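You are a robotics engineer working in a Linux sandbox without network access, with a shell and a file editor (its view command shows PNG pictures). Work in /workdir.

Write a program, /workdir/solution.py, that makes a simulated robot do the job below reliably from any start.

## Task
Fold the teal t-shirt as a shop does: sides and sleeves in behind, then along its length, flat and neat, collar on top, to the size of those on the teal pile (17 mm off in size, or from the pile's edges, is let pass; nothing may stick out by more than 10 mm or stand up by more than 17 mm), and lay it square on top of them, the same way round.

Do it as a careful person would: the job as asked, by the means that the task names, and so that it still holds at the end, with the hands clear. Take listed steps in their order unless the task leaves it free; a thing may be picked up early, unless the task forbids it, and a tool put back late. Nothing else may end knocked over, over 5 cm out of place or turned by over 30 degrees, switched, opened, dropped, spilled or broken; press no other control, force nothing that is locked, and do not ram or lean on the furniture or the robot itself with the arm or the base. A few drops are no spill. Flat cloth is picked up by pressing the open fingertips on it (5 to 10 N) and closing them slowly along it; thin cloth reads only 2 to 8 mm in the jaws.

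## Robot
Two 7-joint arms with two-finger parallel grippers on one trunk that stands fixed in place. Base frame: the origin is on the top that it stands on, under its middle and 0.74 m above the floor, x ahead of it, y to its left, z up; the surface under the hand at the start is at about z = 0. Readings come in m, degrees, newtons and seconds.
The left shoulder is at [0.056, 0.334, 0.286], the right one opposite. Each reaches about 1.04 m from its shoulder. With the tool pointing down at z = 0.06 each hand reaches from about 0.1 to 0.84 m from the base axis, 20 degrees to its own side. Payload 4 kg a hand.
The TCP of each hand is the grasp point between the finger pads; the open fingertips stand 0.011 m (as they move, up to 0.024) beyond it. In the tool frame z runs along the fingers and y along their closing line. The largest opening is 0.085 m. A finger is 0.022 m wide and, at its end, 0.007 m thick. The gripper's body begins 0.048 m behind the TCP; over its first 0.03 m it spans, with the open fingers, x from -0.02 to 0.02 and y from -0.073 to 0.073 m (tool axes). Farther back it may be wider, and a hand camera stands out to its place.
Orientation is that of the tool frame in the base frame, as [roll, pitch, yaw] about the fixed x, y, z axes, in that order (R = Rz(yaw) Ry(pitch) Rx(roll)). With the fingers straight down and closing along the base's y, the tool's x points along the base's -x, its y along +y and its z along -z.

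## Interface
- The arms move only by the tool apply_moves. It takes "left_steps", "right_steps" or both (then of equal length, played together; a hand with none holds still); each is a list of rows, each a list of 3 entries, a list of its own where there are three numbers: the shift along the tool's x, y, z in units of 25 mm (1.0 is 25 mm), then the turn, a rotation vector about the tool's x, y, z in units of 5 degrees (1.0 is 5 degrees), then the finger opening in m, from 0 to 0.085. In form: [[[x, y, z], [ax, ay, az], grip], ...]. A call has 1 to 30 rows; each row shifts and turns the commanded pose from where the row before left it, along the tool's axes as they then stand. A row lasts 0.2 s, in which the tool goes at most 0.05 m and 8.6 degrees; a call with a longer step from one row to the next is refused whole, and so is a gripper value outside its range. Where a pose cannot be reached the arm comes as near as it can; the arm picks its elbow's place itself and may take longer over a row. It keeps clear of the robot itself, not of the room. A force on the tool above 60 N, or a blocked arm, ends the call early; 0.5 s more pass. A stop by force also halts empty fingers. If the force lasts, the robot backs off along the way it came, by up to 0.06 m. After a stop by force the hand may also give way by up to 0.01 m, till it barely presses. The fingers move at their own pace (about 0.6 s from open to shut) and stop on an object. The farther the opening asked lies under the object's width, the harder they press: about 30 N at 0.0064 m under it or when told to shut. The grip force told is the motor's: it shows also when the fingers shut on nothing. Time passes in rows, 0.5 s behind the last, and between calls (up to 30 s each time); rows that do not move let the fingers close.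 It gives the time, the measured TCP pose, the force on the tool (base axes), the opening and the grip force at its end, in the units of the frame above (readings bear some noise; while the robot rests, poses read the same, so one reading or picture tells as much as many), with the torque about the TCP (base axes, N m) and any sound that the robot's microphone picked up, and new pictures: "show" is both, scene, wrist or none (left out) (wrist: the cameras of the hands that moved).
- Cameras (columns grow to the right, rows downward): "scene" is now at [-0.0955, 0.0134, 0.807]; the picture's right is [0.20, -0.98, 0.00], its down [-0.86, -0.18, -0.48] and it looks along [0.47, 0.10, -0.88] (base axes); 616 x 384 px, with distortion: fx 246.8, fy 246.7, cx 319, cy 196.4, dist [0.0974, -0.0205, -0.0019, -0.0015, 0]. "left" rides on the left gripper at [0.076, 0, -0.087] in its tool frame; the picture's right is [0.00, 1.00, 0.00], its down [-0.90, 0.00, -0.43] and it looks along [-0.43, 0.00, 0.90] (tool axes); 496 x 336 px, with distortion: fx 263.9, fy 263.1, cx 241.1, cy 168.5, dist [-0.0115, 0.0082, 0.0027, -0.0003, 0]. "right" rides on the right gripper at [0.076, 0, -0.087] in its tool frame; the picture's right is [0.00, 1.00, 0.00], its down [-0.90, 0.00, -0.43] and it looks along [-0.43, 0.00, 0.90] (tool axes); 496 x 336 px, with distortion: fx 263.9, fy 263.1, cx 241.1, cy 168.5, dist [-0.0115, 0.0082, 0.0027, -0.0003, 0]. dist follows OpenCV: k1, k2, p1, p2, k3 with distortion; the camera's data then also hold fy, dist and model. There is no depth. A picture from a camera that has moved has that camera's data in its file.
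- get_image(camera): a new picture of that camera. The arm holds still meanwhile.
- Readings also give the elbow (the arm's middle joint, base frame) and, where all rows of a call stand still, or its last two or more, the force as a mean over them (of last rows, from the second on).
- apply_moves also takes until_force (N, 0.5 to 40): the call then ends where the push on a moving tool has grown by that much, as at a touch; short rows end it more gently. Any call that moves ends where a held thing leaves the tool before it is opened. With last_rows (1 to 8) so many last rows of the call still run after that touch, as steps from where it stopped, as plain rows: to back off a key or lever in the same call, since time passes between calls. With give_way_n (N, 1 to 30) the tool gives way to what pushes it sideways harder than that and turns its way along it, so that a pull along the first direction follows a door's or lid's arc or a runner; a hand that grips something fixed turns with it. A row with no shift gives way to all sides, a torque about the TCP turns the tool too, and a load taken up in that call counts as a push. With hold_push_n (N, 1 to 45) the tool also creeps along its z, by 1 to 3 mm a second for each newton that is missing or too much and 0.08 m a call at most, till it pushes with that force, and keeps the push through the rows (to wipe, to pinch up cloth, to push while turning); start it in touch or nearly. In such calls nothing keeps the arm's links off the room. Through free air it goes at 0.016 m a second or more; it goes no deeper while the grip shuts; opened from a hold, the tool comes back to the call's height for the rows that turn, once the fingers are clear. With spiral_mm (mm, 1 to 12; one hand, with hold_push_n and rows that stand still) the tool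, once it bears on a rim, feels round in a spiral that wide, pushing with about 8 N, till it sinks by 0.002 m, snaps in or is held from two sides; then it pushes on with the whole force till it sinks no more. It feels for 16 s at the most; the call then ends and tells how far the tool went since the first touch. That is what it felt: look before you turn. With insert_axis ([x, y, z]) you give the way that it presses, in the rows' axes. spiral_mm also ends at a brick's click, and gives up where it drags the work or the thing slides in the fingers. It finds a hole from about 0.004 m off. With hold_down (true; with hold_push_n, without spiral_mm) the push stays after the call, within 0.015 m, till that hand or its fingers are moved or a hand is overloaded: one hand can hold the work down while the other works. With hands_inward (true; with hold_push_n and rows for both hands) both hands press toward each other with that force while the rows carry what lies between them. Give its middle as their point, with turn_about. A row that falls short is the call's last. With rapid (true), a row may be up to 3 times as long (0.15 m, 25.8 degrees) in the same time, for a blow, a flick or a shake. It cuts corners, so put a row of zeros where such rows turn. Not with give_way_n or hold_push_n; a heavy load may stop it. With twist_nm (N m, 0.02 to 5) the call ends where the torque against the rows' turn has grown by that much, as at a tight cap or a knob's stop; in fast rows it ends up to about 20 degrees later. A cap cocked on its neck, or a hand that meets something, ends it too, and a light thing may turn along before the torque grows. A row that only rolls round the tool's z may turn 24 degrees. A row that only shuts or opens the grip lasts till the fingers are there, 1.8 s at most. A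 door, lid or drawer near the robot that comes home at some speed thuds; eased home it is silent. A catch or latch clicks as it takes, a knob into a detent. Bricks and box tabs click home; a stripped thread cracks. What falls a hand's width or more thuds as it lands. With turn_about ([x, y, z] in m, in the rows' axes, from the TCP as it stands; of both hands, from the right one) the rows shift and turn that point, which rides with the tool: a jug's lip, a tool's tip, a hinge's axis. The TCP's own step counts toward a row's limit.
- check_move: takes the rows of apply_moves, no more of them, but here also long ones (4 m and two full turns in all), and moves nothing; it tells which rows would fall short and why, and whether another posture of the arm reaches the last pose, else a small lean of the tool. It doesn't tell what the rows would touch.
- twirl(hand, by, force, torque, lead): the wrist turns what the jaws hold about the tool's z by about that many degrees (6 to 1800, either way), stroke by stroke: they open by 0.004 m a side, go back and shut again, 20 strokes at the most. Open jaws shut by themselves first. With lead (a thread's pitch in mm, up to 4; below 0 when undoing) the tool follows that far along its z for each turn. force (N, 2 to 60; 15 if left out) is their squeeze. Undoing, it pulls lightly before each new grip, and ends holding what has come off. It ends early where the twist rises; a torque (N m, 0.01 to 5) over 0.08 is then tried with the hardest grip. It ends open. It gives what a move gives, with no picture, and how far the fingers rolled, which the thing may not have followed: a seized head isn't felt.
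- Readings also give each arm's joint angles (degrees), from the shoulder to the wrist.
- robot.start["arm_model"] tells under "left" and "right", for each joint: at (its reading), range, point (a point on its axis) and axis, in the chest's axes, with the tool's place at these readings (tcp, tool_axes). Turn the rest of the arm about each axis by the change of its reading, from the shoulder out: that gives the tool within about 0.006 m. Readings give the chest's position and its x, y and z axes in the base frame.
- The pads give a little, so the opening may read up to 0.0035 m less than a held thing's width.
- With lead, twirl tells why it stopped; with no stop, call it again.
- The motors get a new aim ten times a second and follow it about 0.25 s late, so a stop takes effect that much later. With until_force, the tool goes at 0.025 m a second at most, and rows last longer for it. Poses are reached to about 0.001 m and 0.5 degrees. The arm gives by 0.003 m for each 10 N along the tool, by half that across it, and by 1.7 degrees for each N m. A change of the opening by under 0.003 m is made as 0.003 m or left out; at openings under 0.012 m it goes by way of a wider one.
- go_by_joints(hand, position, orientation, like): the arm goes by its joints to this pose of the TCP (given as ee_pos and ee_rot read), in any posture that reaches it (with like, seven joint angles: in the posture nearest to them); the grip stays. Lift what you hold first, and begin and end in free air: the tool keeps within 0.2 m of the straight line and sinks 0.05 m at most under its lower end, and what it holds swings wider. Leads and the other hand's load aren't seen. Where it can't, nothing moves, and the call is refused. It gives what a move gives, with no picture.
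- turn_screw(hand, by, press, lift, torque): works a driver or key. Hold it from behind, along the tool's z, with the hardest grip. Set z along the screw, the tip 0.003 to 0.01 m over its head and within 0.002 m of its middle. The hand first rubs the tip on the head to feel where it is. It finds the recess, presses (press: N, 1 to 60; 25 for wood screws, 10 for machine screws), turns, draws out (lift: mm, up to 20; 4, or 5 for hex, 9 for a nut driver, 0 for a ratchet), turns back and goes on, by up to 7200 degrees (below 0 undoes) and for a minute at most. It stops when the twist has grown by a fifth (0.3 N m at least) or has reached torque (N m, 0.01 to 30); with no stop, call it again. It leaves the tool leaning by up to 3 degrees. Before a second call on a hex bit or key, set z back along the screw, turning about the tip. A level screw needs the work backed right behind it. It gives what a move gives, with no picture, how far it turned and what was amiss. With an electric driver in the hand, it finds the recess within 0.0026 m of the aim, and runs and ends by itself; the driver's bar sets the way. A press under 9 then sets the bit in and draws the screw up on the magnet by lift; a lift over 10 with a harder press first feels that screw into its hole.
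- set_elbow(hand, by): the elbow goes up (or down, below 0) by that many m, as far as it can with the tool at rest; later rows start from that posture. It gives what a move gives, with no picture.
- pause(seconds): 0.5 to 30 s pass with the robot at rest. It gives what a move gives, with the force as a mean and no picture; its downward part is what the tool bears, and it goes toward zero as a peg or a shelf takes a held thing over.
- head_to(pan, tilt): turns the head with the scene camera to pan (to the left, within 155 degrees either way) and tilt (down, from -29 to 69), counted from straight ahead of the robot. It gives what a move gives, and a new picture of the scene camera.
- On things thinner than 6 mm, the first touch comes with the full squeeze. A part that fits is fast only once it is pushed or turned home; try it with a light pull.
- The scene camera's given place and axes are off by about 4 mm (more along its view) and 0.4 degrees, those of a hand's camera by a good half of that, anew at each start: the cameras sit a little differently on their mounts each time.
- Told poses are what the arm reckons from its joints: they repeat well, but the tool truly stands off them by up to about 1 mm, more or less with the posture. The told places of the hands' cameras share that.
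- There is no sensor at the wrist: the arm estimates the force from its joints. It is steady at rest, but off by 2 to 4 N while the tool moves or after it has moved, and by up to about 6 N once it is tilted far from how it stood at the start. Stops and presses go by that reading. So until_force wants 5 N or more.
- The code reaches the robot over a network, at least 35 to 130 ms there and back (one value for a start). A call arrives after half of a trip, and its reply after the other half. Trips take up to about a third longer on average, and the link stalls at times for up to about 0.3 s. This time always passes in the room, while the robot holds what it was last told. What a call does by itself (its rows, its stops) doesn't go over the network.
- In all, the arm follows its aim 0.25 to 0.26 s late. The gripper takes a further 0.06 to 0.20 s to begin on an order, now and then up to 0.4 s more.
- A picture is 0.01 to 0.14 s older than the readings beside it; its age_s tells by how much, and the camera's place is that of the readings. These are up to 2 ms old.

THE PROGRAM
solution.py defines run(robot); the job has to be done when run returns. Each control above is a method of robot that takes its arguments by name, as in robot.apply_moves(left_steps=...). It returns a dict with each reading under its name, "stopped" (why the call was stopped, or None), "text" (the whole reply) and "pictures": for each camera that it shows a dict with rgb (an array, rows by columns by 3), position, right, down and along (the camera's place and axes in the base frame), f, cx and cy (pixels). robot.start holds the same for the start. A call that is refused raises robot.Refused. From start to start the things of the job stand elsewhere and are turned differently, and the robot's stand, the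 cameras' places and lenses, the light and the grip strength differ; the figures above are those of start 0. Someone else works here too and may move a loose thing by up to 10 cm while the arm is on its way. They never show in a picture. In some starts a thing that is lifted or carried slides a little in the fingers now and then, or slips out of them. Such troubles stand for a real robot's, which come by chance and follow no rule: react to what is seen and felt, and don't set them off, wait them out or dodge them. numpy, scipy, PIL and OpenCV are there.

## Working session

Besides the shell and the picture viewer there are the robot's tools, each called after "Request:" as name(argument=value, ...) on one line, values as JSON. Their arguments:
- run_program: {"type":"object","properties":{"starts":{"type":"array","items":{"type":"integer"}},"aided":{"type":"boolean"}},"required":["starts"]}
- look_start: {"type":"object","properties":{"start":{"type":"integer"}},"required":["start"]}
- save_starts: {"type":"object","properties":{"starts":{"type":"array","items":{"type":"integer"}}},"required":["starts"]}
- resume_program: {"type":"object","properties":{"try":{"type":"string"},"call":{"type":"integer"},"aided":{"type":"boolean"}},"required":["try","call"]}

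Start 0 reads:
t: 0.0
left_ee_pos: [0.4481, 0.3076, 0.2846]
left_ee_rot: [-179.9, 0.0, -180.0]
left_ft_force: [0.0, 0.0, 0.0]
left_torque: [0.0, 0.0, 0.0]
left_finger_gap: 0.0852
left_gripper_force: 0.1
left_joint angles: [-47.7, 37.1, -86.0, 94.9, 37.3, 83.6, 137.9]
left_elbow: [0.2188, 0.5219, 0.6251]
right_ee_pos: [0.4404, -0.1338, 0.3407]
right_ee_rot: [179.9, 0.1, -180.0]
right_ft_force: [0.0, 0.0, 0.0]
right_torque: [0.0, 0.0, 0.0]
right_finger_gap: 0.0852
right_gripper_force: 0.0
right_joint angles: [0.1, 20.2, -39.5, 80.3, 12.8, 83.9, 140.8]
right_elbow: [0.2021, -0.3369, 0.6822]
chest position: [-0.0, -0.0, 0.2859]
chest axes: [[1.0, -0.0002, 0.0], [0.0002, 1.0, 0.0], [0.0, 0.0, 1.0]]
head pan, tilt: [11.7, 61.1]
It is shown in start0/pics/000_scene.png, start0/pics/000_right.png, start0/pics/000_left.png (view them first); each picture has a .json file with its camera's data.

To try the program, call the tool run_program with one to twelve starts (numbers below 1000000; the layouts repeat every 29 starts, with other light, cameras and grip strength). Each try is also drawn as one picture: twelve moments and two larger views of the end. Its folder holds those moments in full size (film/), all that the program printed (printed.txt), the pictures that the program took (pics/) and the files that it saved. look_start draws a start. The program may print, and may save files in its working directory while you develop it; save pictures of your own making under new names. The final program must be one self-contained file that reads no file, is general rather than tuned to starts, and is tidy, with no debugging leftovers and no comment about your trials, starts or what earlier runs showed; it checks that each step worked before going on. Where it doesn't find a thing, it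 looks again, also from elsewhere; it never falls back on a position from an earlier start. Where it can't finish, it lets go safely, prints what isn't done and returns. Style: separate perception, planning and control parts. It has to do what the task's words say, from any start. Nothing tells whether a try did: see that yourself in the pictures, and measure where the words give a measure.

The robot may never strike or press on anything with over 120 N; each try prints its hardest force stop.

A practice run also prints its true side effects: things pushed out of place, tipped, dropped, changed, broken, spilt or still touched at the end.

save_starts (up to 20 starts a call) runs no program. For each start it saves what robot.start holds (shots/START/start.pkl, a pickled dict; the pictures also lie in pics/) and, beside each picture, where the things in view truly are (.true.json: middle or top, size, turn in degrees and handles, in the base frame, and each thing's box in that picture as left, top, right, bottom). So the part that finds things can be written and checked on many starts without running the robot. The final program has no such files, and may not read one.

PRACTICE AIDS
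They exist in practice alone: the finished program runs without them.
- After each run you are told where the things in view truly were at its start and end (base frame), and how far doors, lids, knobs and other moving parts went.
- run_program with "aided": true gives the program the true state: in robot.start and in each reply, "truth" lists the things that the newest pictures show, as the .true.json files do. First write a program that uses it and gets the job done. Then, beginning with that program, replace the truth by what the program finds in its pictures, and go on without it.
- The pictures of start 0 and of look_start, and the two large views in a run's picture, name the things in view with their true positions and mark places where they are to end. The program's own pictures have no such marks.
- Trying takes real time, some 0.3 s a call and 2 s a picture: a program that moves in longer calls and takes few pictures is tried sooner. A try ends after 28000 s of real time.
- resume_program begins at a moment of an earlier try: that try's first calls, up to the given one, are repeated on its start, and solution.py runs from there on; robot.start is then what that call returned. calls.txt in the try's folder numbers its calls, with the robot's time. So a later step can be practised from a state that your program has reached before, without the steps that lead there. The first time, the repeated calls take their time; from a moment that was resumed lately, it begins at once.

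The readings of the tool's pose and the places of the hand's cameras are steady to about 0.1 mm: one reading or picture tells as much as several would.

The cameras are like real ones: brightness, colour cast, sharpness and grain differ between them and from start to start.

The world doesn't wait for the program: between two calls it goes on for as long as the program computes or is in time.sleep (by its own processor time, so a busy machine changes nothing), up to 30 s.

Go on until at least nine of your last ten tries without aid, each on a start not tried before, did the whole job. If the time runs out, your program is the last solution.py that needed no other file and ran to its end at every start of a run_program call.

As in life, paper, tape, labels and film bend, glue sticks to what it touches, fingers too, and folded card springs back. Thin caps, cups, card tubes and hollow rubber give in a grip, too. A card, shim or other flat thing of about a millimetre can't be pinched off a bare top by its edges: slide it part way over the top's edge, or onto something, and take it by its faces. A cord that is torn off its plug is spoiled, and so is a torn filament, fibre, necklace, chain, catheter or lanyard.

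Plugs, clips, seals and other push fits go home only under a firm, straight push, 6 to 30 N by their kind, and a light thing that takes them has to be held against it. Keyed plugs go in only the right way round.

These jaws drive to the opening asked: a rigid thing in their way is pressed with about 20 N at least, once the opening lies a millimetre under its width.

```bash
cd /workdir; ls -laR . | head -50; cat start0/pics/*.json; nproc; free -g; python3 -V; python3 -c "import cv2, numpy, scipy; print(cv2.__version__, numpy.__version__, scipy.__version__)"
```

```text
.:
total 16
drwxr-xr-x  4 agent agent 4096 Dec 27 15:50 .
drwxr-xr-x 22 root  root  4096 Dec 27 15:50 ..
drwxr-xr-x  2 agent agent 4096 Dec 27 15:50 pics
drwxr-xr-x  3 agent agent 4096 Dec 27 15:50 start0

./pics:
total 8
drwxr-xr-x 2 agent agent 4096 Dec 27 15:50 .
drwxr-xr-x 4 agent agent 4096 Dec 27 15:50 ..

./start0:
total 12
drwxr-xr-x 3 agent agent 4096 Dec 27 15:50 .
drwxr-xr-x 4 agent agent 4096 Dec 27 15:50 ..
drwxr-xr-x 2 agent agent 4096 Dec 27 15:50 pics

./start0/pics:
total 820
drwxr-xr-x 2 agent agent   4096 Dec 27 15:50 .
drwxr-xr-x 3 agent agent   4096 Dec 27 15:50 ..
-rw-r--r-- 1 agent agent    273 Jan  1  1970 000_left.json
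-rw-r--r-- 1 agent agent 212875 Jan  1  1970 000_left.png
-rw-r--r-- 1 agent agent    274 Jan  1  1970 000_right.json
-rw-r--r-- 1 agent agent 255617 Jan  1  1970 000_right.png
-rw-r--r-- 1 agent agent    278 Jan  1  1970 000_scene.json
-rw-r--r-- 1 agent agent 346978 Jan  1  1970 000_scene.png
{"position": [0.3724, 0.3081, 0.3719], "right": [0.0018, 1.0, 0.0006], "down": [0.9024, -0.0019, 0.431], "along": [0.431, -0.0002, -0.9024], "f": 263.9, "cx": 241.1, "cy": 168.5, "fy": 263.1, "dist": [-0.0115, 0.0082, 0.0027, -0.0003, 0], "model": "radial", "age_s": 0.045}{"position": [0.3648, -0.1344, 0.4274], "right": [0.0021, 1.0, 0.0026], "down": [0.9022, -0.003, 0.4312], "along": [0.4312, 0.0015, -0.9023], "f": 263.9, "cx": 241.1, "cy": 168.5, "fy": 263.1, "dist": [-0.0115, 0.0082, 0.0027, -0.0003, 0], "model": "radial", "age_s": 0.026}{"position": [-0.0955, 0.0134, 0.807], "right": [0.2022, -0.9793, 0.0], "down": [-0.8577, -0.1771, -0.4826], "along": [0.4727, 0.0976, -0.8758], "f": 246.8, "cx": 319.0, "cy": 196.4, "fy": 246.7, "dist": [0.0974, -0.0205, -0.0019, -0.0015, 0], "model": "radial", "age_s": 0.033}2
               total        used        free      shared  buff/cache   available
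Mem:               3           0           3           0           0           3
Swap:              0           0           0
Python 3.13.15
4.12.0 2.3.5 1.16.1
```

View /workdir/start0/pics/000_scene.png

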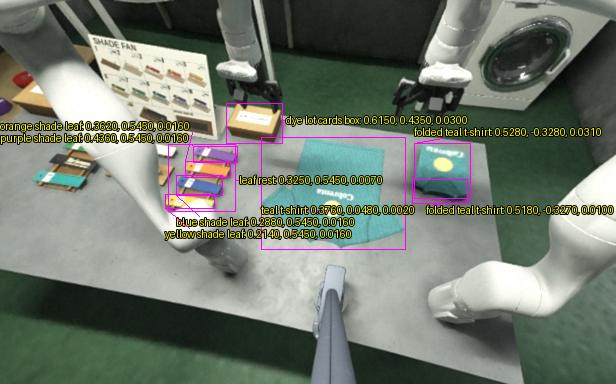

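View /workdir/start0/pics/000_left.png

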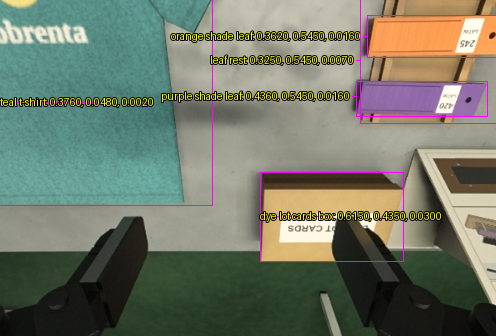

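View /workdir/start0/pics/000_right.png

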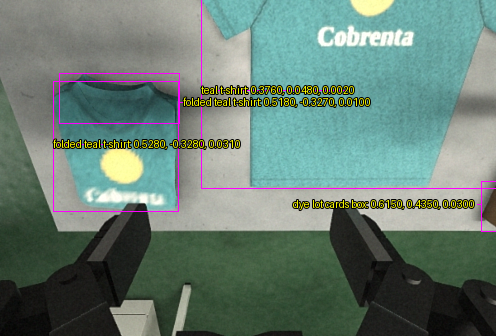

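Request:
save_starts(starts=[0,1,2,3,4,5,6,7,8,9,10,11,12,13,14,15,16,17,18,19])

```text
shots/0: start.pkl, pics/000_scene.true.json, pics/000_right.true.json, pics/000_left.true.json
shots/1: start.pkl, pics/000_scene.true.json, pics/000_right.true.json, pics/000_left.true.json
shots/2: start.pkl, pics/000_scene.true.json, pics/000_right.true.json, pics/000_left.true.json
shots/3: start.pkl, pics/000_scene.true.json, pics/000_right.true.json, pics/000_left.true.json
shots/4: start.pkl, pics/000_scene.true.json, pics/000_right.true.json, pics/000_left.true.json
shots/5: start.pkl, pics/000_scene.true.json, pics/000_right.true.json, pics/000_left.true.json
shots/6: start.pkl, pics/000_scene.true.json, pics/000_right.true.json, pics/000_left.true.json
shots/7: start.pkl, pics/000_scene.true.json, pics/000_right.true.json, pics/000_left.true.json
shots/8: start.pkl, pics/000_scene.true.json, pics/000_right.true.json, pics/000_left.true.json
shots/9: start.pkl, pics/000_scene.true.json, pics/000_right.true.json, pics/000_left.true.json
shots/10: start.pkl, pics/000_scene.true.json, pics/000_right.true.json, pics/000_left.true.json
shots/11: start.pkl, pics/000_scene.true.json, pics/000_right.true.json, pics/000_left.true.json
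shots/12: start.pkl, pics/000_scene.true.json, pics/000_right.true.json, pics/000_left.true.json
shots/13: start.pkl, pics/000_scene.true.json, pics/000_right.true.json, pics/000_left.true.json
shots/14: start.pkl, pics/000_scene.true.json, pics/000_right.true.json, pics/000_left.true.json
shots/15: start.pkl, pics/000_scene.true.json, pics/000_right.true.json, pics/000_left.true.json
shots/16: start.pkl, pics/000_scene.true.json, pics/000_right.true.json, pics/000_left.true.json
shots/17: start.pkl, pics/000_scene.true.json, pics/000_right.true.json, pics/000_left.true.json
shots/18: start.pkl, pics/000_scene.true.json, pics/000_right.true.json, pics/000_left.true.json
shots/19: start.pkl, pics/000_scene.true.json, pics/000_right.true.json, pics/000_left.true.json
```

```bash
cd /workdir; ls shots/0 shots/0/pics; cat shots/0/pics/000_scene.true.json; echo; python3 -c "
import pickle
d=pickle.load(open('shots/0/start.pkl','rb'))
for k,v in d.items():
    if k=='pictures':
        for c,p in v.items(): print(c,{kk:(vv if kk!='rgb' else vv.shape) for kk,vv in p.items()})
    else: print(k,repr(v))
"
```

```text
shots/0:
pics
start.pkl

shots/0/pics:
000_left.json
000_left.png
000_left.true.json
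000_right.json
000_right.png
000_right.true.json
000_scene.json
000_scene.png
000_scene.true.json
{"time_s": 0.0, "things": [{"name": "teal t-shirt", "centre": [0.376, 0.048, 0.002], "corners": [[0.608, -0.117, 0.002], [0.607, 0.216, 0.002], [0.26, 0.299, 0.003], [0.262, -0.205, 0.003]], "top_z": 0.009, "own_corners": [[0.608, -0.117, 0.002], [0.607, 0.216, 0.002], [0.26, 0.299, 0.003], [0.262, -0.205, 0.003]], "lies_open": 1.0, "neck": [0.173, 0.047, 0.002], "box": [261, 137, 405, 249]}, {"name": "dye lot cards box", "centre": [0.615, 0.435, 0.03], "size": [0.19, 0.13, 0.06], "yaw": -90.0, "tilt": 0, "foot_top_z": [0.0, 0.06], "box": [226, 103, 282, 143]}, {"name": "purple shade leaf", "centre": [0.436, 0.545, 0.016], "size": [0.16, 0.042, 0.004], "yaw": -91.0, "tilt": 0, "foot_top_z": [0.014, 0.018], "box": [193, 146, 237, 162]}, {"name": "orange shade leaf", "centre": [0.362, 0.545, 0.016], "size": [0.16, 0.042, 0.004], "yaw": -89.0, "tilt": 0, "foot_top_z": [0.014, 0.018], "box": [185, 161, 230, 177]}, {"name": "folded teal t-shirt", "centre": [0.528, -0.328, 0.031], "size": [0.189, 0.229, 0.021], "yaw": 85.0, "tilt": 0, "foot_top_z": [0.021, 0.042], "box": [414, 143, 470, 198]}, {"name": "leaf rest", "centre": [0.325, 0.545, 0.007], "size": [0.13, 0.29, 0.014], "yaw": -90.0, "tilt": 0, "foot_top_z": [0.0, 0.014], "box": [168, 144, 235, 211]}, {"name": "blue shade leaf", "centre": [0.288, 0.545, 0.016], "size": [0.16, 0.042, 0.004], "yaw": -93.0, "tilt": 0, "foot_top_z": [0.014, 0.018], "box": [176, 175, 222, 195]}, {"name": "folded teal t-shirt", "centre": [0.518, -0.327, 0.01], "size": [0.189, 0.229, 0.021], "yaw": 83.0, "tilt": 0, "foot_top_z": [-0.002, 0.022], "box": [412, 179, 467, 203]}, {"name": "yellow shade leaf", "centre": [0.214, 0.545, 0.016], "size": [0.16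, 0.042, 0.004], "yaw": -88.0, "tilt": 0, "foot_top_z": [0.014, 0.018], "box": [165, 194, 214, 208]}]}
stopped None
text 't: 0.0\nleft_ee_pos: [0.4481, 0.3076, 0.2846]\nleft_ee_rot: [-179.9, 0.0, -180.0]\nleft_ft_force: [0.0, 0.0, 0.0]\nleft_torque: [0.0, 0.0, 0.0]\nleft_finger_gap: 0.0852\nleft_gripper_force: 0.1\nleft_joint angles: [-47.7, 37.1, -86.0, 94.9, 37.3, 83.6, 137.9]\nleft_elbow: [0.2188, 0.5219, 0.6251]\nright_ee_pos: [0.4404, -0.1338, 0.3407]\nright_ee_rot: [179.9, 0.1, -180.0]\nright_ft_force: [0.0, 0.0, 0.0]\nright_torque: [0.0, 0.0, 0.0]\nright_finger_gap: 0.0852\nright_gripper_force: 0.0\nright_joint angles: [0.1, 20.2, -39.5, 80.3, 12.8, 83.9, 140.8]\nright_elbow: [0.2021, -0.3369, 0.6822]\nchest position: [-0.0, -0.0, 0.2859]\nchest axes: [[1.0, -0.0002, 0.0], [0.0002, 1.0, 0.0], [0.0, 0.0, 1.0]]\nhead pan, tilt: [11.7, 61.1]'
t 0.0
left_ee_pos [0.4481, 0.3076, 0.2846]
left_ee_rot [-179.9, 0.0, -180.0]
left_ft_force [0.0, 0.0, 0.0]
left_torque [0.0, 0.0, 0.0]
left_finger_gap 0.0852
left_gripper_force 0.1
left_joint angles [-47.7, 37.1, -86.0, 94.9, 37.3, 83.6, 137.9]
left_elbow [0.2188, 0.5219, 0.6251]
right_ee_pos [0.4404, -0.1338, 0.3407]
right_ee_rot [179.9, 0.1, -180.0]
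right_ft_force [0.0, 0.0, 0.0]
right_torque [0.0, 0.0, 0.0]
right_finger_gap 0.0852
right_gripper_force 0.0
right_joint angles [0.1, 20.2, -39.5, 80.3, 12.8, 83.9, 140.8]
right_elbow [0.2021, -0.3369, 0.6822]
chest position [-0.0, -0.0, 0.2859]
chest axes [[1.0, -0.0002, 0.0], [0.0002, 1.0, 0.0], [0.0, 0.0, 1.0]]
head pan, tilt [11.7, 61.1]
scene {'position': array([-0.0955,  0.0134,  0.807 ]), 'right': array([ 0.2022, -0.9793,  0.    ]), 'down': array([-0.8577, -0.1771, -0.4826]), 'along': array([ 0.4727,  0.0976, -0.8758]), 'f': 246.8, 'cx': 319.0, 'cy': 196.4, 'fy': 246.7, 'dist': array([ 0.0974, -0.0205, -0.0019, -0.0015,  0.    ]), 'model': 'radial', 'age_s': 0.033, 'rgb': (384, 616, 3)}
right {'position': array([ 0.3648, -0.1344,  0.4274]), 'right': array([0.0021, 1.    , 0.0026]), 'down': array([ 0.9022, -0.003 ,  0.4312]), 'along': array([ 0.4312,  0.0015, -0.9023]), 'f': 263.9, 'cx': 241.1, 'cy': 168.5, 'fy': 263.1, 'dist': array([-0.0115,  0.0082,  0.0027, -0.0003,  0.    ]), 'model': 'radial', 'age_s': 0.026, 'rgb': (336, 496, 3)}
left {'position': array([0.3724, 0.3081, 0.3719]), 'right': array([1.8e-03, 1.0e+00, 6.0e-04]), 'down': array([ 0.9024, -0.0019,  0.431 ]), 'along': array([ 4.310e-01, -2.000e-04, -9.024e-01]), 'f': 263.9, 'cx': 241.1, 'cy': 168.5, 'fy': 263.1, 'dist': array([-0.0115,  0.0082,  0.0027, -0.0003,  0.    ]), 'model': 'radial', 'age_s': 0.045, 'rgb': (336, 496, 3)}
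arm_model {'left': {'at': [-47.72, 37.14, -85.99, 94.95, 37.28, 83.58, 137.93], 'range': [[-175.0, 175.0], [-126.0, 126.0], [-175.0, 175.0], [2.0, 145.0], [-175.0, 175.0], [-117.0, 117.0], [-175.0, 175.0]], 'point': [[0.06, 0.33, -0.1283], [0.056, 0.3336, 0.0], [0.1367, 0.4319, 0.1677], [0.2191, 0.5218, 0.3393], [0.3698, 0.379, 0.3201], [0.4478, 0.3083, 0.3083], [0.4478, 0.308, 0.1409]], 'axis': [[0.0, 0.0, -1.0], [-0.7399, 0.6727, 0.0], [0.4061, 0.4467, 0.7972], [0.4832, 0.6354, -0.6023], [0.7377, -0.666, -0.1107], [0.6701, 0.7423, -0.0003], [0.0007, -0.001, -1.0]], 'slides': [False, False, False, False, False, False, False], 'tcp': [0.4479, 0.3078, -0.0012], 'tool_axes': [[-1.0, 0.0, -0.0007], [0.0, 1.0, -0.001], [0.0007, -0.001, -1.0]]}, 'right': {'at': [0.07, 20.22, -39.51, 80.34, 12.76, 83.86, 140.8], 'range': [[-175.0, 175.0], [-126.0, 126.0], [-175.0, 175.0], [2.0, 145.0], [-175.0, 175.0], [-117.0, 117.0], [-175.0, 175.0]], 'point': [[0.06, -0.33, -0.1283], [0.06, -0.3354, 0.0], [0.1327, -0.3417, 0.1974], [0.2017, -0.3367, 0.3963], [0.3585, -0.2009, 0.3757], [0.4401, -0.1342, 0.3645], [0.4401, -0.1339, 0.197]], 'axis': [[0.0, 0.0, 1.0], [-0.0011, 1.0, 0.0], [-0.3457, -0.0004, -0.9384], [-0.5978, 0.7709, 0.2199], [-0.771, -0.628, 0.1055], [-0.6315, 0.7754, 0.0003], [-0.0009, -0.0011, 1.0]], 'slides': [False, False, False, False, False, False, False], 'tcp': [0.4403, -0.1337, 0.055], 'tool_axes': [[-1.0, 0.0006, -0.0009], [0.0006, 1.0, 0.0011], [0.0009, 0.0011, -1.0]]}}
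```

Request:
save_starts(starts=[20,21,22,23,24,25,26,27,28])

```text
shots/20: start.pkl, pics/000_scene.true.json, pics/000_right.true.json, pics/000_left.true.json
shots/21: start.pkl, pics/000_scene.true.json, pics/000_right.true.json, pics/000_left.true.json
shots/22: start.pkl, pics/000_scene.true.json, pics/000_right.true.json, pics/000_left.true.json
shots/23: start.pkl, pics/000_scene.true.json, pics/000_right.true.json, pics/000_left.true.json
shots/24: start.pkl, pics/000_scene.true.json, pics/000_right.true.json, pics/000_left.true.json
shots/25: start.pkl, pics/000_scene.true.json, pics/000_right.true.json, pics/000_left.true.json
shots/26: start.pkl, pics/000_scene.true.json, pics/000_right.true.json, pics/000_left.true.json
shots/27: start.pkl, pics/000_scene.true.json, pics/000_right.true.json, pics/000_left.true.json
shots/28: start.pkl, pics/000_scene.true.json, pics/000_right.true.json, pics/000_left.true.json
```

```bash
cd /workdir; mkdir -p dev viz; python3 -c "
import pickle, json, numpy as np, cv2
ims=[]
for s in range(29):
    d=pickle.load(open(f'shots/{s}/start.pkl','rb'))
    im=d['scene']['rgb'].copy()
    cv2.putText(im,str(s),(10,30),0,1,(255,0,0),2)
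    ims.append(cv2.resize(im,(616,384)))
    t=json.load(open(f'shots/{s}/pics/000_scene.true.json'))['things']
    print(s, d['scene']['rgb'].shape, d['scene']['position'], d['head pan, tilt'], d['left_ee_pos'], d['right_ee_pos'])
    for x in t:
        if 'shirt' in x['name']:
            print('   ',{k:v for k,v in x.items() if k not in('box','own_corners','tilt')})
    print('    others:',[(x['name'],x['centre'][:2]) for x in t if 'shirt' not in x['name']])
ims.append(ims[0]*0)
for k in range(0,30,6):
    g=np.vstack([np.hstack(ims[k+i*2:k+i*2+2]) for i in range(3)])
    cv2.imwrite(f'viz/starts{k}.png',g[...,::-1])
"
```

```text
Traceback (most recent call last):
  File "<string>", line 6, in <module>
    im=d['scene']['rgb'].copy()
       ~^^^^^^^^^
KeyError: 'scene'
```

```bash
cd /workdir; mkdir -p dev viz; python3 -c "
import pickle, json, numpy as np, cv2
ims=[]
for s in range(29):
    d=pickle.load(open(f'shots/{s}/start.pkl','rb'))
    im=d['pictures']['scene']['rgb'].copy()
    cv2.putText(im,str(s),(10,30),0,1,(255,0,0),2)
    ims.append(cv2.resize(im,(616,384)))
    t=json.load(open(f'shots/{s}/pics/000_scene.true.json'))['things']
    print(s,  d['pictures']['scene']['position'], d['head pan, tilt'], d['left_ee_pos'], d['right_ee_pos'])
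    for x in t:
        if 'shirt' in x['name']:
            if 'corners' in x: print('   ',x['name'],x['centre'],[c[:2] for c in x['corners']],x['neck'],x['top_z'],x['lies_open'])
            else: print('   ',x['name'],x['centre'],x['size'],x['yaw'])
ims.append(ims[0]*0)
for k in range(0,30,6):
    g=np.vstack([np.hstack(ims[k+i*2:k+i*2+2]) for i in range(3)])
    cv2.imwrite(f'viz/starts{k}.png',g[...,::-1])
"
```

```text
0 [-0.0955  0.0134  0.807 ] [11.7, 61.1] [0.4481, 0.3076, 0.2846] [0.4404, -0.1338, 0.3407]
    teal t-shirt [0.376, 0.048, 0.002] [[0.608, -0.117], [0.607, 0.216], [0.26, 0.299], [0.262, -0.205]] [0.173, 0.047, 0.002] 0.009 1.0
    folded teal t-shirt [0.528, -0.328, 0.031] [0.189, 0.229, 0.021] 85.0
    folded teal t-shirt [0.518, -0.327, 0.01] [0.189, 0.229, 0.021] 83.0
1 [-0.0927 -0.0232  0.8126] [-19.0, 56.4] [0.4979, 0.2996, 0.24] [0.4298, -0.165, 0.2679]
    teal t-shirt [0.399, 0.039, 0.002] [[0.636, -0.12], [0.625, 0.212], [0.276, 0.287], [0.292, -0.217]] [0.196, 0.032, 0.002] 0.008 1.0
    folded teal t-shirt [0.38, -0.352, 0.031] [0.189, 0.229, 0.021] 91.0
    folded teal t-shirt [0.37, -0.356, 0.01] [0.189, 0.229, 0.021] 88.0
2 [-0.0941 -0.0204  0.8101] [-17.2, 58.5] [0.4329, 0.1535, 0.3215] [0.5039, -0.2014, 0.2339]
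    teal t-shirt [0.395, -0.006, 0.002] [[0.64, -0.152], [0.611, 0.18], [0.258, 0.235], [0.304, -0.268]] [0.193, -0.025, 0.002] 0.01 1.0
    folded teal t-shirt [0.501, -0.336, 0.031] [0.189, 0.229, 0.021] 91.0
    folded teal t-shirt [0.491, -0.34, 0.01] [0.189, 0.229, 0.021] 88.0
3 [-0.0945  0.0226  0.8104] [19.0, 58.2] [0.4218, 0.1819, 0.2636] [0.494, -0.2263, 0.3107]
    teal t-shirt [0.398, -0.01, 0.002] [[0.639, 0.143], [0.298, 0.249], [0.268, -0.255], [0.619, -0.19]] [0.195, 0.002, 0.002] 0.008 1.0
    folded teal t-shirt [0.511, -0.411, 0.031] [0.189, 0.229, 0.021] 90.0
    folded teal t-shirt [0.501, -0.413, 0.01] [0.189, 0.229, 0.021] 87.0
4 [-0.0929  0.0164  0.8101] [13.7, 58.5] [0.4191, 0.1896, 0.313] [0.4506, -0.0908, 0.3108]
    teal t-shirt [0.405, 0.04, 0.002] [[0.646, -0.113], [0.626, 0.219], [0.276, 0.285], [0.305, -0.219]] [0.202, 0.028, 0.002] 0.008 1.0
    folded teal t-shirt [0.517, -0.342, 0.031] [0.189, 0.229, 0.021] 98.0
    folded teal t-shirt [0.506, -0.353, 0.01] [0.189, 0.229, 0.021] 96.0
5 [-0.1042  0.0169  0.8002] [16.8, 67.3] [0.4883, 0.2402, 0.3142] [0.4968, -0.2214, 0.2655]
    teal t-shirt [0.393, 0.007, 0.002] [[0.631, 0.164], [0.288, 0.264], [0.268, -0.24], [0.617, -0.169]] [0.19, 0.015, 0.002] 0.008 1.0
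    folded teal t-shirt [0.471, -0.38, 0.031] [0.189, 0.229, 0.021] 69.0
    folded teal t-shirt [0.461, -0.383, 0.01] [0.189, 0.229, 0.021] 67.0
6 [-0.0929 -0.0026  0.8081] [-2.2, 60.1] [0.4119, 0.2054, 0.2733] [0.5039, -0.2038, 0.2785]
    teal t-shirt [0.384, 0.017, 0.002] [[0.615, -0.15], [0.616, 0.183], [0.27, 0.269], [0.269, -0.235]] [0.181, 0.017, 0.002] 0.008 1.0
    folded teal t-shirt [0.383, -0.374, 0.031] [0.189, 0.229, 0.021] 94.0
    folded teal t-shirt [0.371, -0.38, 0.01] [0.189, 0.229, 0.021] 91.0
7 [-0.0983  0.0173  0.8052] [15.7, 62.7] [0.476, 0.4081, 0.2564] [0.3743, -0.0387, 0.3122]
    teal t-shirt [0.342, 0.092, 0.002] [[0.589, -0.05], [0.555, 0.282], [0.202, 0.331], [0.254, -0.17]] [0.14, 0.071, 0.002] 0.008 1.0
    folded teal t-shirt [0.296, -0.301, 0.031] [0.189, 0.229, 0.021] 95.0
    folded teal t-shirt [0.284, -0.309, 0.01] [0.189, 0.229, 0.021] 93.0
8 [-0.0914  0.002   0.8096] [1.6, 58.8] [0.445, 0.3117, 0.2368] [0.4494, -0.0961, 0.292]
    teal t-shirt [0.422, 0.1, 0.002] [[0.65, -0.071], [0.657, 0.262], [0.313, 0.355], [0.302, -0.15]] [0.219, 0.104, 0.002] 0.008 1.0
    folded teal t-shirt [0.501, -0.24, 0.031] [0.189, 0.229, 0.021] 101.0
    folded teal t-shirt [0.49, -0.252, 0.01] [0.189, 0.229, 0.021] 98.0
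9 [-0.0991 -0.0338  0.8109] [-29.0, 57.9] [0.4491, 0.0984, 0.2742] [0.4181, -0.3474, 0.2951]
    teal t-shirt [0.412, -0.117, 0.002] [[0.639, -0.289], [0.648, 0.043], [0.304, 0.138], [0.291, -0.366]] [0.209, -0.112, 0.002] 0.008 1.0
    folded teal t-shirt [0.57, -0.489, 0.031] [0.189, 0.229, 0.021] 94.0
    folded teal t-shirt [0.558, -0.496, 0.01] [0.189, 0.229, 0.021] 92.0
10 [-0.0952 -0.0108  0.8068] [-9.5, 61.3] [0.5171, 0.1673, 0.2346] [0.4733, -0.2667, 0.3241]
    teal t-shirt [0.364, -0.059, 0.002] [[0.603, -0.214], [0.587, 0.119], [0.237, 0.187], [0.262, -0.317]] [0.161, -0.07, 0.002] 0.008 1.0
    folded teal t-shirt [0.465, -0.428, 0.031] [0.189, 0.229, 0.021] 109.0
    folded teal t-shirt [0.457, -0.438, 0.01] [0.189, 0.229, 0.021] 106.0
11 [-0.098   0.0171  0.8053] [15.4, 62.5] [0.4511, 0.0874, 0.3261] [0.4437, -0.3141, 0.3032]
    teal t-shirt [0.403, -0.067, 0.002] [[0.636, -0.232], [0.633, 0.101], [0.286, 0.184], [0.29, -0.32]] [0.2, -0.068, 0.002] 0.008 1.0
    folded teal t-shirt [0.427, -0.432, 0.031] [0.189, 0.229, 0.021] 106.0
    folded teal t-shirt [0.418, -0.444, 0.01] [0.189, 0.229, 0.021] 104.0
12 [-0.1017  0.0166  0.8022] [15.8, 65.5] [0.4129, 0.2004, 0.289] [0.4966, -0.2202, 0.267]
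    teal t-shirt [0.39, 0.003, 0.002] [[0.629, -0.153], [0.613, 0.18], [0.263, 0.249], [0.287, -0.255]] [0.187, -0.007, 0.002] 0.008 1.0
    folded teal t-shirt [0.409, -0.375, 0.031] [0.189, 0.229, 0.021] 100.0
    folded teal t-shirt [0.398, -0.387, 0.01] [0.189, 0.229, 0.021] 98.0
13 [-0.1035 -0.0192  0.8014] [-18.7, 66.2] [0.4052, 0.2169, 0.3415] [0.4803, -0.255, 0.2947]
    teal t-shirt [0.357, 0.009, 0.002] [[0.591, -0.154], [0.586, 0.179], [0.238, 0.259], [0.246, -0.245]] [0.154, 0.006, 0.002] 0.008 1.0
    folded teal t-shirt [0.355, -0.377, 0.031] [0.189, 0.229, 0.021] 105.0
    folded teal t-shirt [0.345, -0.389, 0.01] [0.189, 0.229, 0.021] 102.0
14 [-0.0872 -0.014   0.8133] [-10.8, 54.7] [0.4631, 0.2846, 0.317] [0.4282, -0.1658, 0.3342]
    teal t-shirt [0.448, 0.045, 0.002] [[0.685, 0.203], [0.342, 0.301], [0.324, -0.203], [0.673, -0.129]] [0.245, 0.052, 0.002] 0.008 1.0
    folded teal t-shirt [0.509, -0.35, 0.031] [0.189, 0.229, 0.021] 78.0
    folded teal t-shirt [0.499, -0.349, 0.01] [0.189, 0.229, 0.021] 75.0
15 [-0.1085  0.0229  0.7988] [24.0, 68.8] [0.4142, 0.3519, 0.2715] [0.3667, -0.084, 0.3282]
    teal t-shirt [0.321, 0.091, 0.002] [[0.555, -0.072], [0.55, 0.261], [0.202, 0.341], [0.21, -0.163]] [0.118, 0.088, 0.002] 0.009 1.0
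    folded teal t-shirt [0.413, -0.285, 0.031] [0.189, 0.229, 0.021] 87.0
    folded teal t-shirt [0.403, -0.285, 0.01] [0.189, 0.229, 0.021] 85.0
16 [-0.0966  0.0125  0.8057] [11.2, 62.2] [0.4337, 0.1519, 0.3394] [0.4609, -0.2886, 0.3059]
    teal t-shirt [0.357, -0.058, 0.002] [[0.595, -0.216], [0.582, 0.117], [0.233, 0.189], [0.252, -0.315]] [0.154, -0.066, 0.002] 0.009 1.0
    folded teal t-shirt [0.362, -0.442, 0.031] [0.189, 0.229, 0.021] 103.0
    folded teal t-shirt [0.352, -0.454, 0.01] [0.189, 0.229, 0.021] 100.0
17 [-0.0979 -0.0124  0.8045] [-11.3, 63.3] [0.4328, 0.1548, 0.3397] [0.4215, -0.1835, 0.3185]
    teal t-shirt [0.37, -0.014, 0.002] [[0.611, 0.138], [0.271, 0.245], [0.24, -0.258], [0.591, -0.194]] [0.167, -0.001, 0.002] 0.008 1.0
    folded teal t-shirt [0.493, -0.367, 0.031] [0.189, 0.229, 0.021] 86.0
    folded teal t-shirt [0.483, -0.366, 0.01] [0.189, 0.229, 0.021] 84.0
18 [-0.0892 -0.0237  0.8167] [-18.5, 53.2] [0.4933, 0.228, 0.291] [0.4328, -0.1549, 0.301]
    teal t-shirt [0.391, 0.002, 0.002] [[0.633, 0.153], [0.293, 0.262], [0.26, -0.242], [0.611, -0.179]] [0.188, 0.015, 0.002] 0.008 1.0
    folded teal t-shirt [0.39, -0.396, 0.031] [0.189, 0.229, 0.021] 78.0
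    folded teal t-shirt [0.38, -0.394, 0.01] [0.189, 0.229, 0.021] 75.0
19 [-0.0961  0.0035  0.8051] [3.1, 62.8] [0.4353, 0.1472, 0.313] [0.509, -0.1927, 0.2355]
    teal t-shirt [0.332, 0.0, 0.002] [[0.57, -0.158], [0.557, 0.175], [0.208, 0.247], [0.227, -0.257]] [0.129, -0.008, 0.002] 0.008 1.0
    folded teal t-shirt [0.363, -0.4, 0.031] [0.189, 0.229, 0.021] 92.0
    folded teal t-shirt [0.352, -0.405, 0.01] [0.189, 0.229, 0.021] 90.0
20 [-0.0966  0.0081  0.805 ] [7.2, 62.9] [0.4122, 0.2043, 0.2771] [0.4931, -0.2289, 0.2845]
    teal t-shirt [0.469, 0.003, 0.002] [[0.699, -0.165], [0.702, 0.168], [0.356, 0.256], [0.352, -0.249]] [0.266, 0.004, 0.002] 0.009 1.0
    folded teal t-shirt [0.496, -0.412, 0.031] [0.189, 0.229, 0.021] 85.0
    folded teal t-shirt [0.486, -0.41, 0.01] [0.189, 0.229, 0.021] 82.0
21 [-0.1007 -0.0171  0.8032] [-16.1, 64.6] [0.4222, 0.1824, 0.2805] [0.4964, -0.2214, 0.24]
    teal t-shirt [0.338, -0.015, 0.002] [[0.576, -0.173], [0.563, 0.16], [0.214, 0.232], [0.233, -0.272]] [0.135, -0.023, 0.002] 0.008 1.0
    folded teal t-shirt [0.48, -0.388, 0.031] [0.189, 0.229, 0.021] 87.0
    folded teal t-shirt [0.47, -0.388, 0.01] [0.189, 0.229, 0.021] 84.0
22 [-0.0934 -0.0044  0.8077] [-3.8, 60.5] [0.4371, 0.1429, 0.2738] [0.4314, -0.1597, 0.2639]
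    teal t-shirt [0.373, -0.019, 0.002] [[0.601, -0.19], [0.607, 0.143], [0.263, 0.235], [0.254, -0.269]] [0.17, -0.015, 0.002] 0.008 1.0
    folded teal t-shirt [0.485, -0.362, 0.031] [0.189, 0.229, 0.021] 75.0
    folded teal t-shirt [0.475, -0.362, 0.01] [0.189, 0.229, 0.021] 73.0
23 [-0.1002 -0.0126  0.8025] [-11.9, 65.1] [0.4569, 0.2942, 0.2449] [0.4383, -0.1387, 0.3003]
    teal t-shirt [0.36, 0.061, 0.002] [[0.59, -0.108], [0.593, 0.225], [0.248, 0.314], [0.242, -0.19]] [0.157, 0.063, 0.002] 0.009 1.0
    folded teal t-shirt [0.408, -0.325, 0.031] [0.189, 0.229, 0.021] 90.0
    folded teal t-shirt [0.398, -0.328, 0.01] [0.189, 0.229, 0.021] 87.0
24 [-0.1009 -0.012   0.8019] [-11.4, 65.7] [0.4202, 0.1868, 0.2788] [0.4092, -0.2092, 0.2886]
    teal t-shirt [0.366, -0.016, 0.002] [[0.596, -0.185], [0.599, 0.148], [0.254, 0.238], [0.249, -0.267]] [0.163, -0.014, 0.002] 0.01 1.0
    folded teal t-shirt [0.45, -0.4, 0.031] [0.189, 0.229, 0.021] 98.0
    folded teal t-shirt [0.438, -0.41, 0.01] [0.189, 0.229, 0.021] 96.0
25 [-0.0927  0.0254  0.8134] [20.7, 55.8] [0.4169, 0.1942, 0.2925] [0.4109, -0.2064, 0.3361]
    teal t-shirt [0.399, -0.001, 0.002] [[0.645, -0.146], [0.614, 0.186], [0.262, 0.24], [0.307, -0.262]] [0.197, -0.019, 0.002] 0.008 1.0
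    folded teal t-shirt [0.439, -0.364, 0.031] [0.189, 0.229, 0.021] 100.0
    folded teal t-shirt [0.428, -0.376, 0.01] [0.189, 0.229, 0.021] 98.0
26 [-0.1054 -0.014   0.7989] [-14.3, 68.8] [0.4149, 0.1986, 0.3024] [0.4333, -0.1545, 0.2546]
    teal t-shirt [0.329, -0.019, 0.002] [[0.568, -0.175], [0.553, 0.157], [0.203, 0.228], [0.226, -0.277]] [0.126, -0.029, 0.002] 0.009 1.0
    folded teal t-shirt [0.504, -0.401, 0.031] [0.189, 0.229, 0.021] 91.0
    folded teal t-shirt [0.494, -0.405, 0.01] [0.189, 0.229, 0.021] 89.0
27 [-0.1    -0.002   0.8016] [-1.9, 66.0] [0.4512, 0.358, 0.2645] [0.4494, -0.0979, 0.319]
    teal t-shirt [0.276, 0.031, 0.002] [[0.509, -0.134], [0.506, 0.199], [0.159, 0.282], [0.163, -0.222]] [0.073, 0.03, 0.002] 0.008 1.0
    folded teal t-shirt [0.285, -0.354, 0.031] [0.189, 0.229, 0.021] 93.0
    folded teal t-shirt [0.274, -0.359, 0.01] [0.189, 0.229, 0.021] 91.0
28 [-0.0963 -0.0174  0.8071] [-15.3, 61.0] [0.4518, 0.0846, 0.2903] [0.4577, -0.2933, 0.2663]
    teal t-shirt [0.403, -0.05, 0.002] [[0.645, 0.101], [0.305, 0.21], [0.272, -0.294], [0.623, -0.231]] [0.2, -0.036, 0.002] 0.008 1.0
    folded teal t-shirt [0.564, -0.399, 0.031] [0.189, 0.229, 0.021] 85.0
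    folded teal t-shirt [0.554, -0.398, 0.01] [0.189, 0.229, 0.021] 82.0
```

View /workdir/viz/starts0.png

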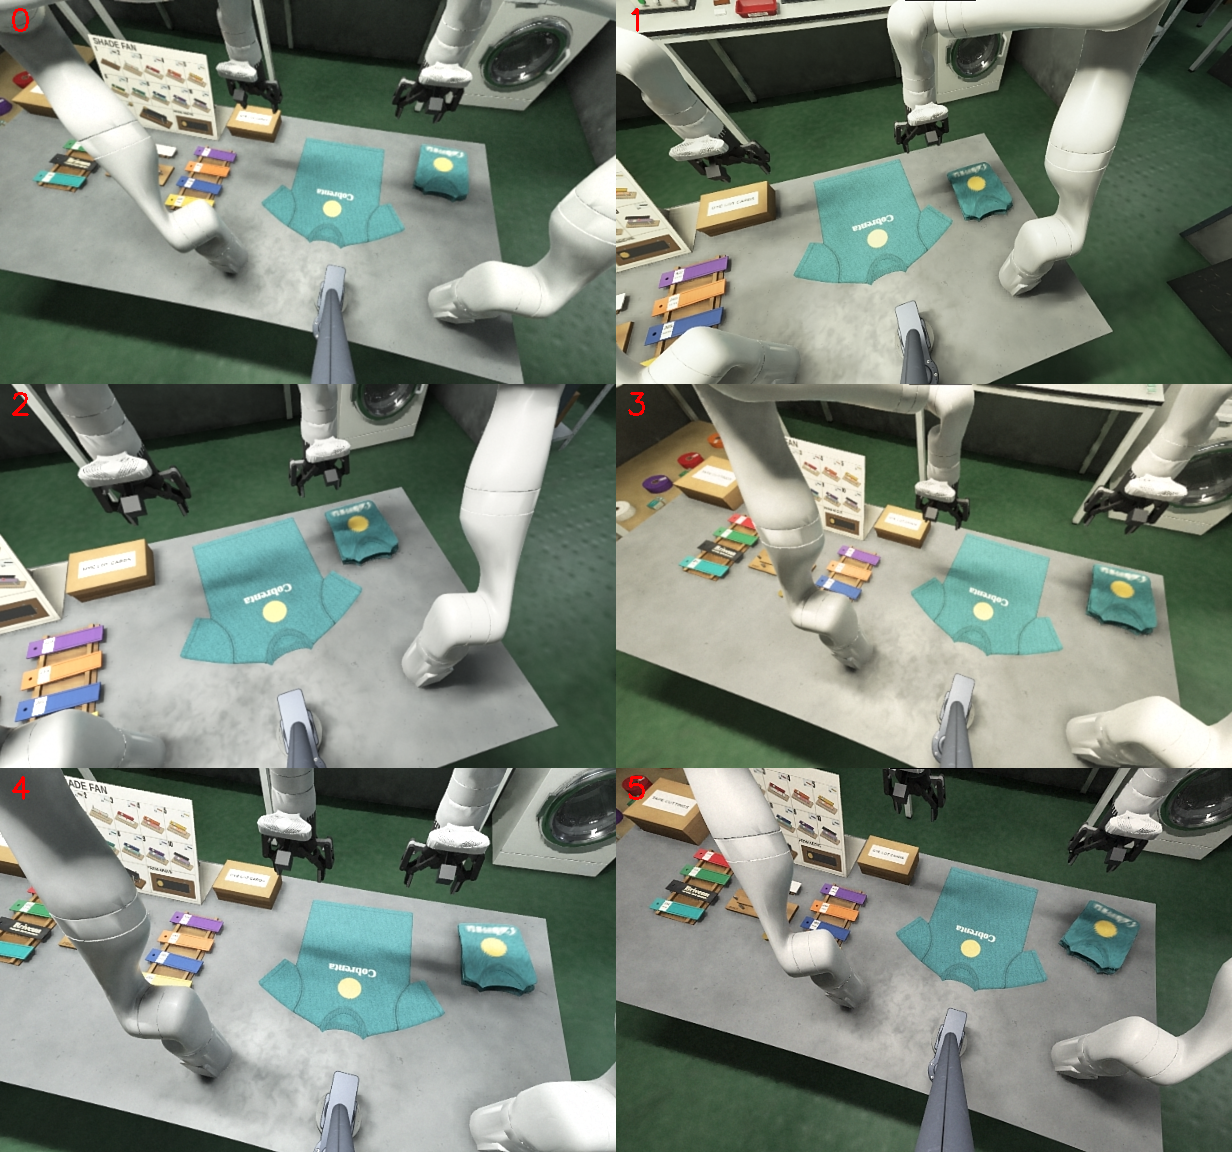

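View /workdir/viz/starts6.png

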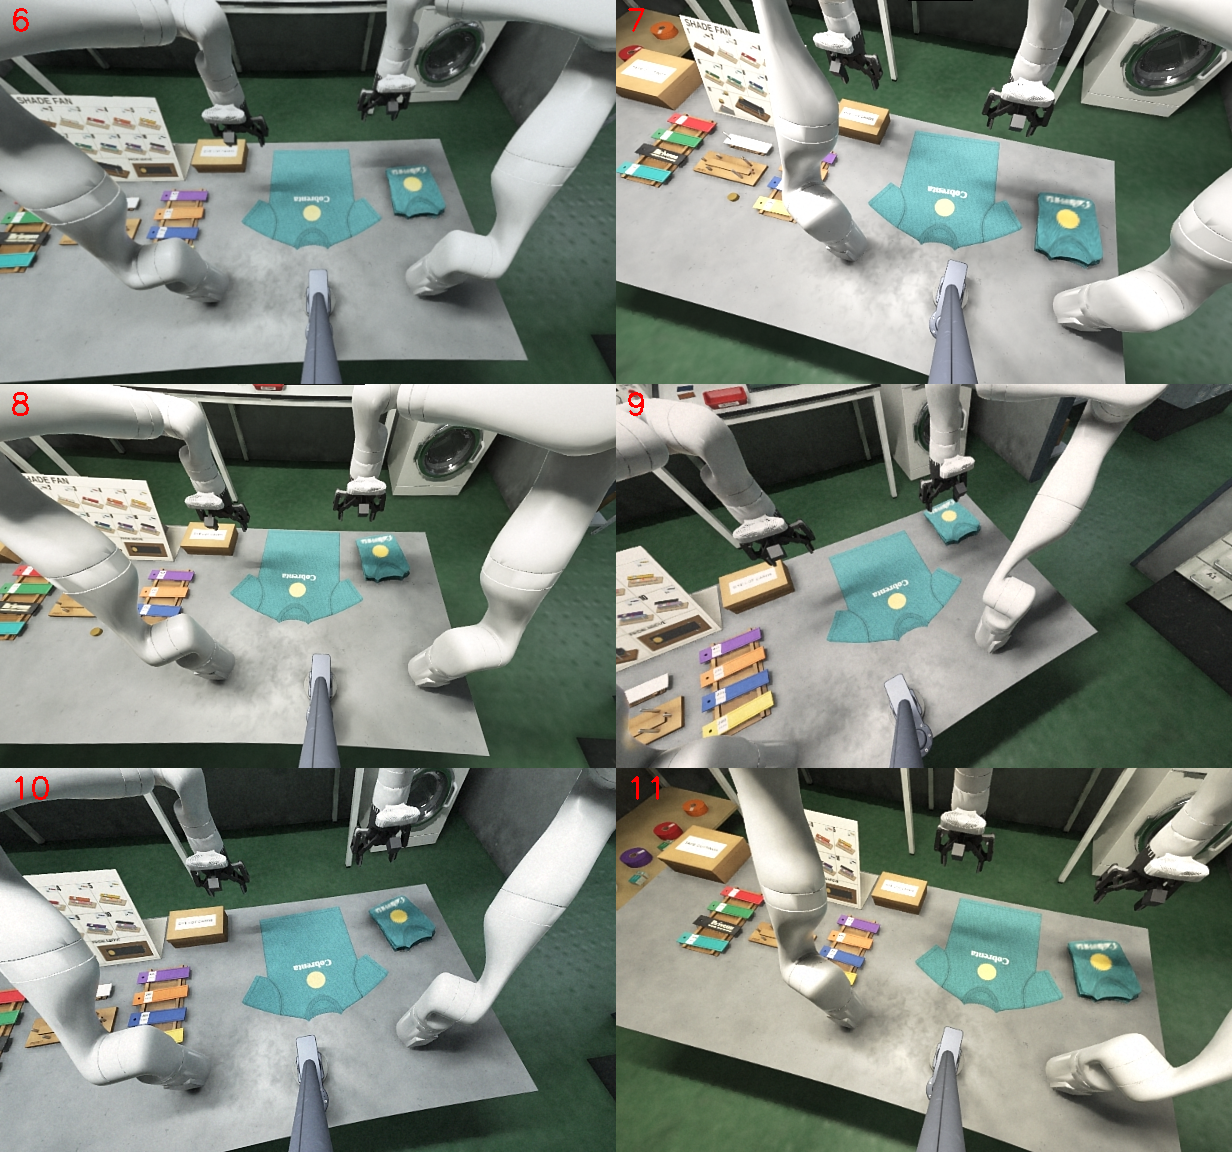

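```bash
cd /workdir; cat > dev/common.py <<'E'
import pickle, json, numpy as np, cv2, os
def loadpic(path):
    p=json.load(open(path[:-4]+'.json'))
    p={k:(np.array(v) if isinstance(v,list) else v) for k,v in p.items()}
    p['rgb']=cv2.imread(path)[...,::-1].copy()
    return p
def project(p,P):
    P=np.asarray(P,float)-p['position']
    z=P@p['along']; x=P@p['right']/z; y=P@p['down']/z
    k1,k2,p1,p2,k3=p['dist']; r2=x*x+y*y
    g=1+r2*(k1+r2*(k2+r2*k3))
    u=p['f']*(x*g+2*p1*x*y+p2*(r2+2*x*x))+p['cx']; v=p['fy']*(y*g+p1*(r2+2*y*y)+2*p2*x*y)+p['cy']
    bad=(z<=0.01)|(r2>3.2)
    return np.stack([np.where(bad,-1e4,u),np.where(bad,-1e4,v)],-1)
def topview(p,x0=0.0,x1=0.8,y0=-0.65,y1=0.45,res=0.001,z=0.002,grid=True):
    xs=np.arange(x1,x0,-res); ys=np.arange(y1,y0,-res)
    X,Y=np.meshgrid(xs,ys,indexing='ij')
    uv=project(p,np.stack([X,Y,np.full_like(X,z)],-1)).astype(np.float32)
    im=cv2.remap(p['rgb'],uv[...,0],uv[...,1],cv2.INTER_CUBIC)
    if grid:
        for x in np.arange(np.ceil(x0*10)/10,x1,0.1):
            r=int(round((x1-x)/res)); cv2.putText(im,f'{x:.1f}',(2,r),0,0.4,(255,0,0),1)
            for y in np.arange(np.ceil(y0*10)/10,y1,0.1):
                c=int(round((y1-y)/res)); cv2.drawMarker(im,(c,r),(255,0,0),cv2.MARKER_CROSS,7,1)
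        for y in np.arange(np.ceil(y0*10)/10,y1,0.1):
            c=int(round((y1-y)/res)); cv2.putText(im,f'{y:.1f}',(c-10,12),0,0.4,(255,0,0),1)
    return im
def save(path,rgb): cv2.imwrite(path,rgb[...,::-1])
E
python3 -c "
import sys; sys.path.insert(0,'dev')
from common import *
d=pickle.load(open('shots/6/start.pkl','rb'))
save('viz/a.png',topview(d['pictures']['scene']))
"
```

```text
(no output)
```

View /workdir/viz/a.png

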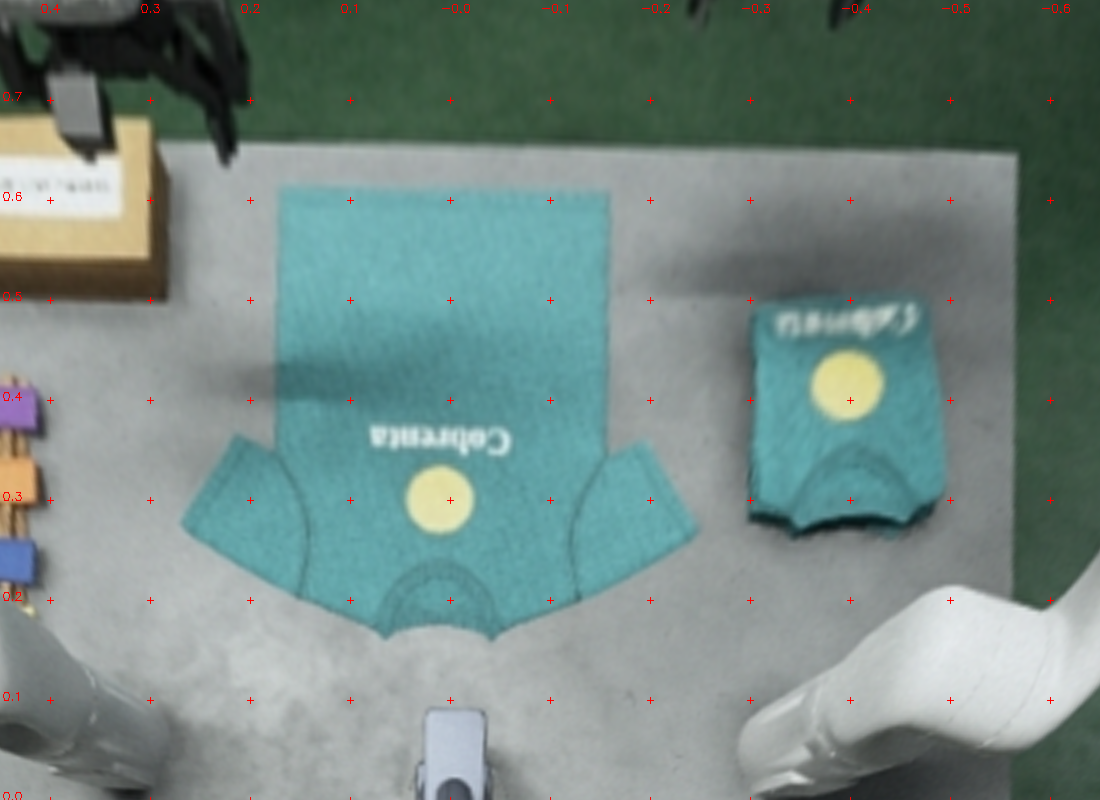

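Request:
look_start(start=6)

```text
t: 0.0
left_ee_pos: [0.4119, 0.2054, 0.2733]
left_ee_rot: [179.9, 0.1, 180.0]
left_ft_force: [0.0, 0.0, 0.0]
left_torque: [0.0, 0.0, 0.0]
left_finger_gap: 0.0851
left_gripper_force: 0.1
left_joint angles: [-14.4, 15.5, -42.8, 99.5, 11.3, 69.4, 148.6]
left_elbow: [0.1629, 0.364, 0.6919]
right_ee_pos: [0.5039, -0.2038, 0.2785]
right_ee_rot: [-180.0, 0.1, 180.0]
right_ft_force: [0.0, 0.0, 0.0]
right_torque: [0.0, 0.0, 0.0]
right_finger_gap: 0.0851
right_gripper_force: 0.1
right_joint angles: [-16.8, 31.7, -54.3, 82.6, 25.8, 78.7, 141.6]
right_elbow: [0.2651, -0.3999, 0.6471]
chest position: [0.0, 0.0001, 0.2857]
chest axes: [[1.0, -0.0002, 0.0], [0.0002, 1.0, 0.0], [0.0, 0.0, 1.0]]
head pan, tilt: [-2.2, 60.1]
pictures: runs/003_start6/pics/000_scene.png, runs/003_start6/pics/000_right.png, runs/003_start6/pics/000_left.png
```

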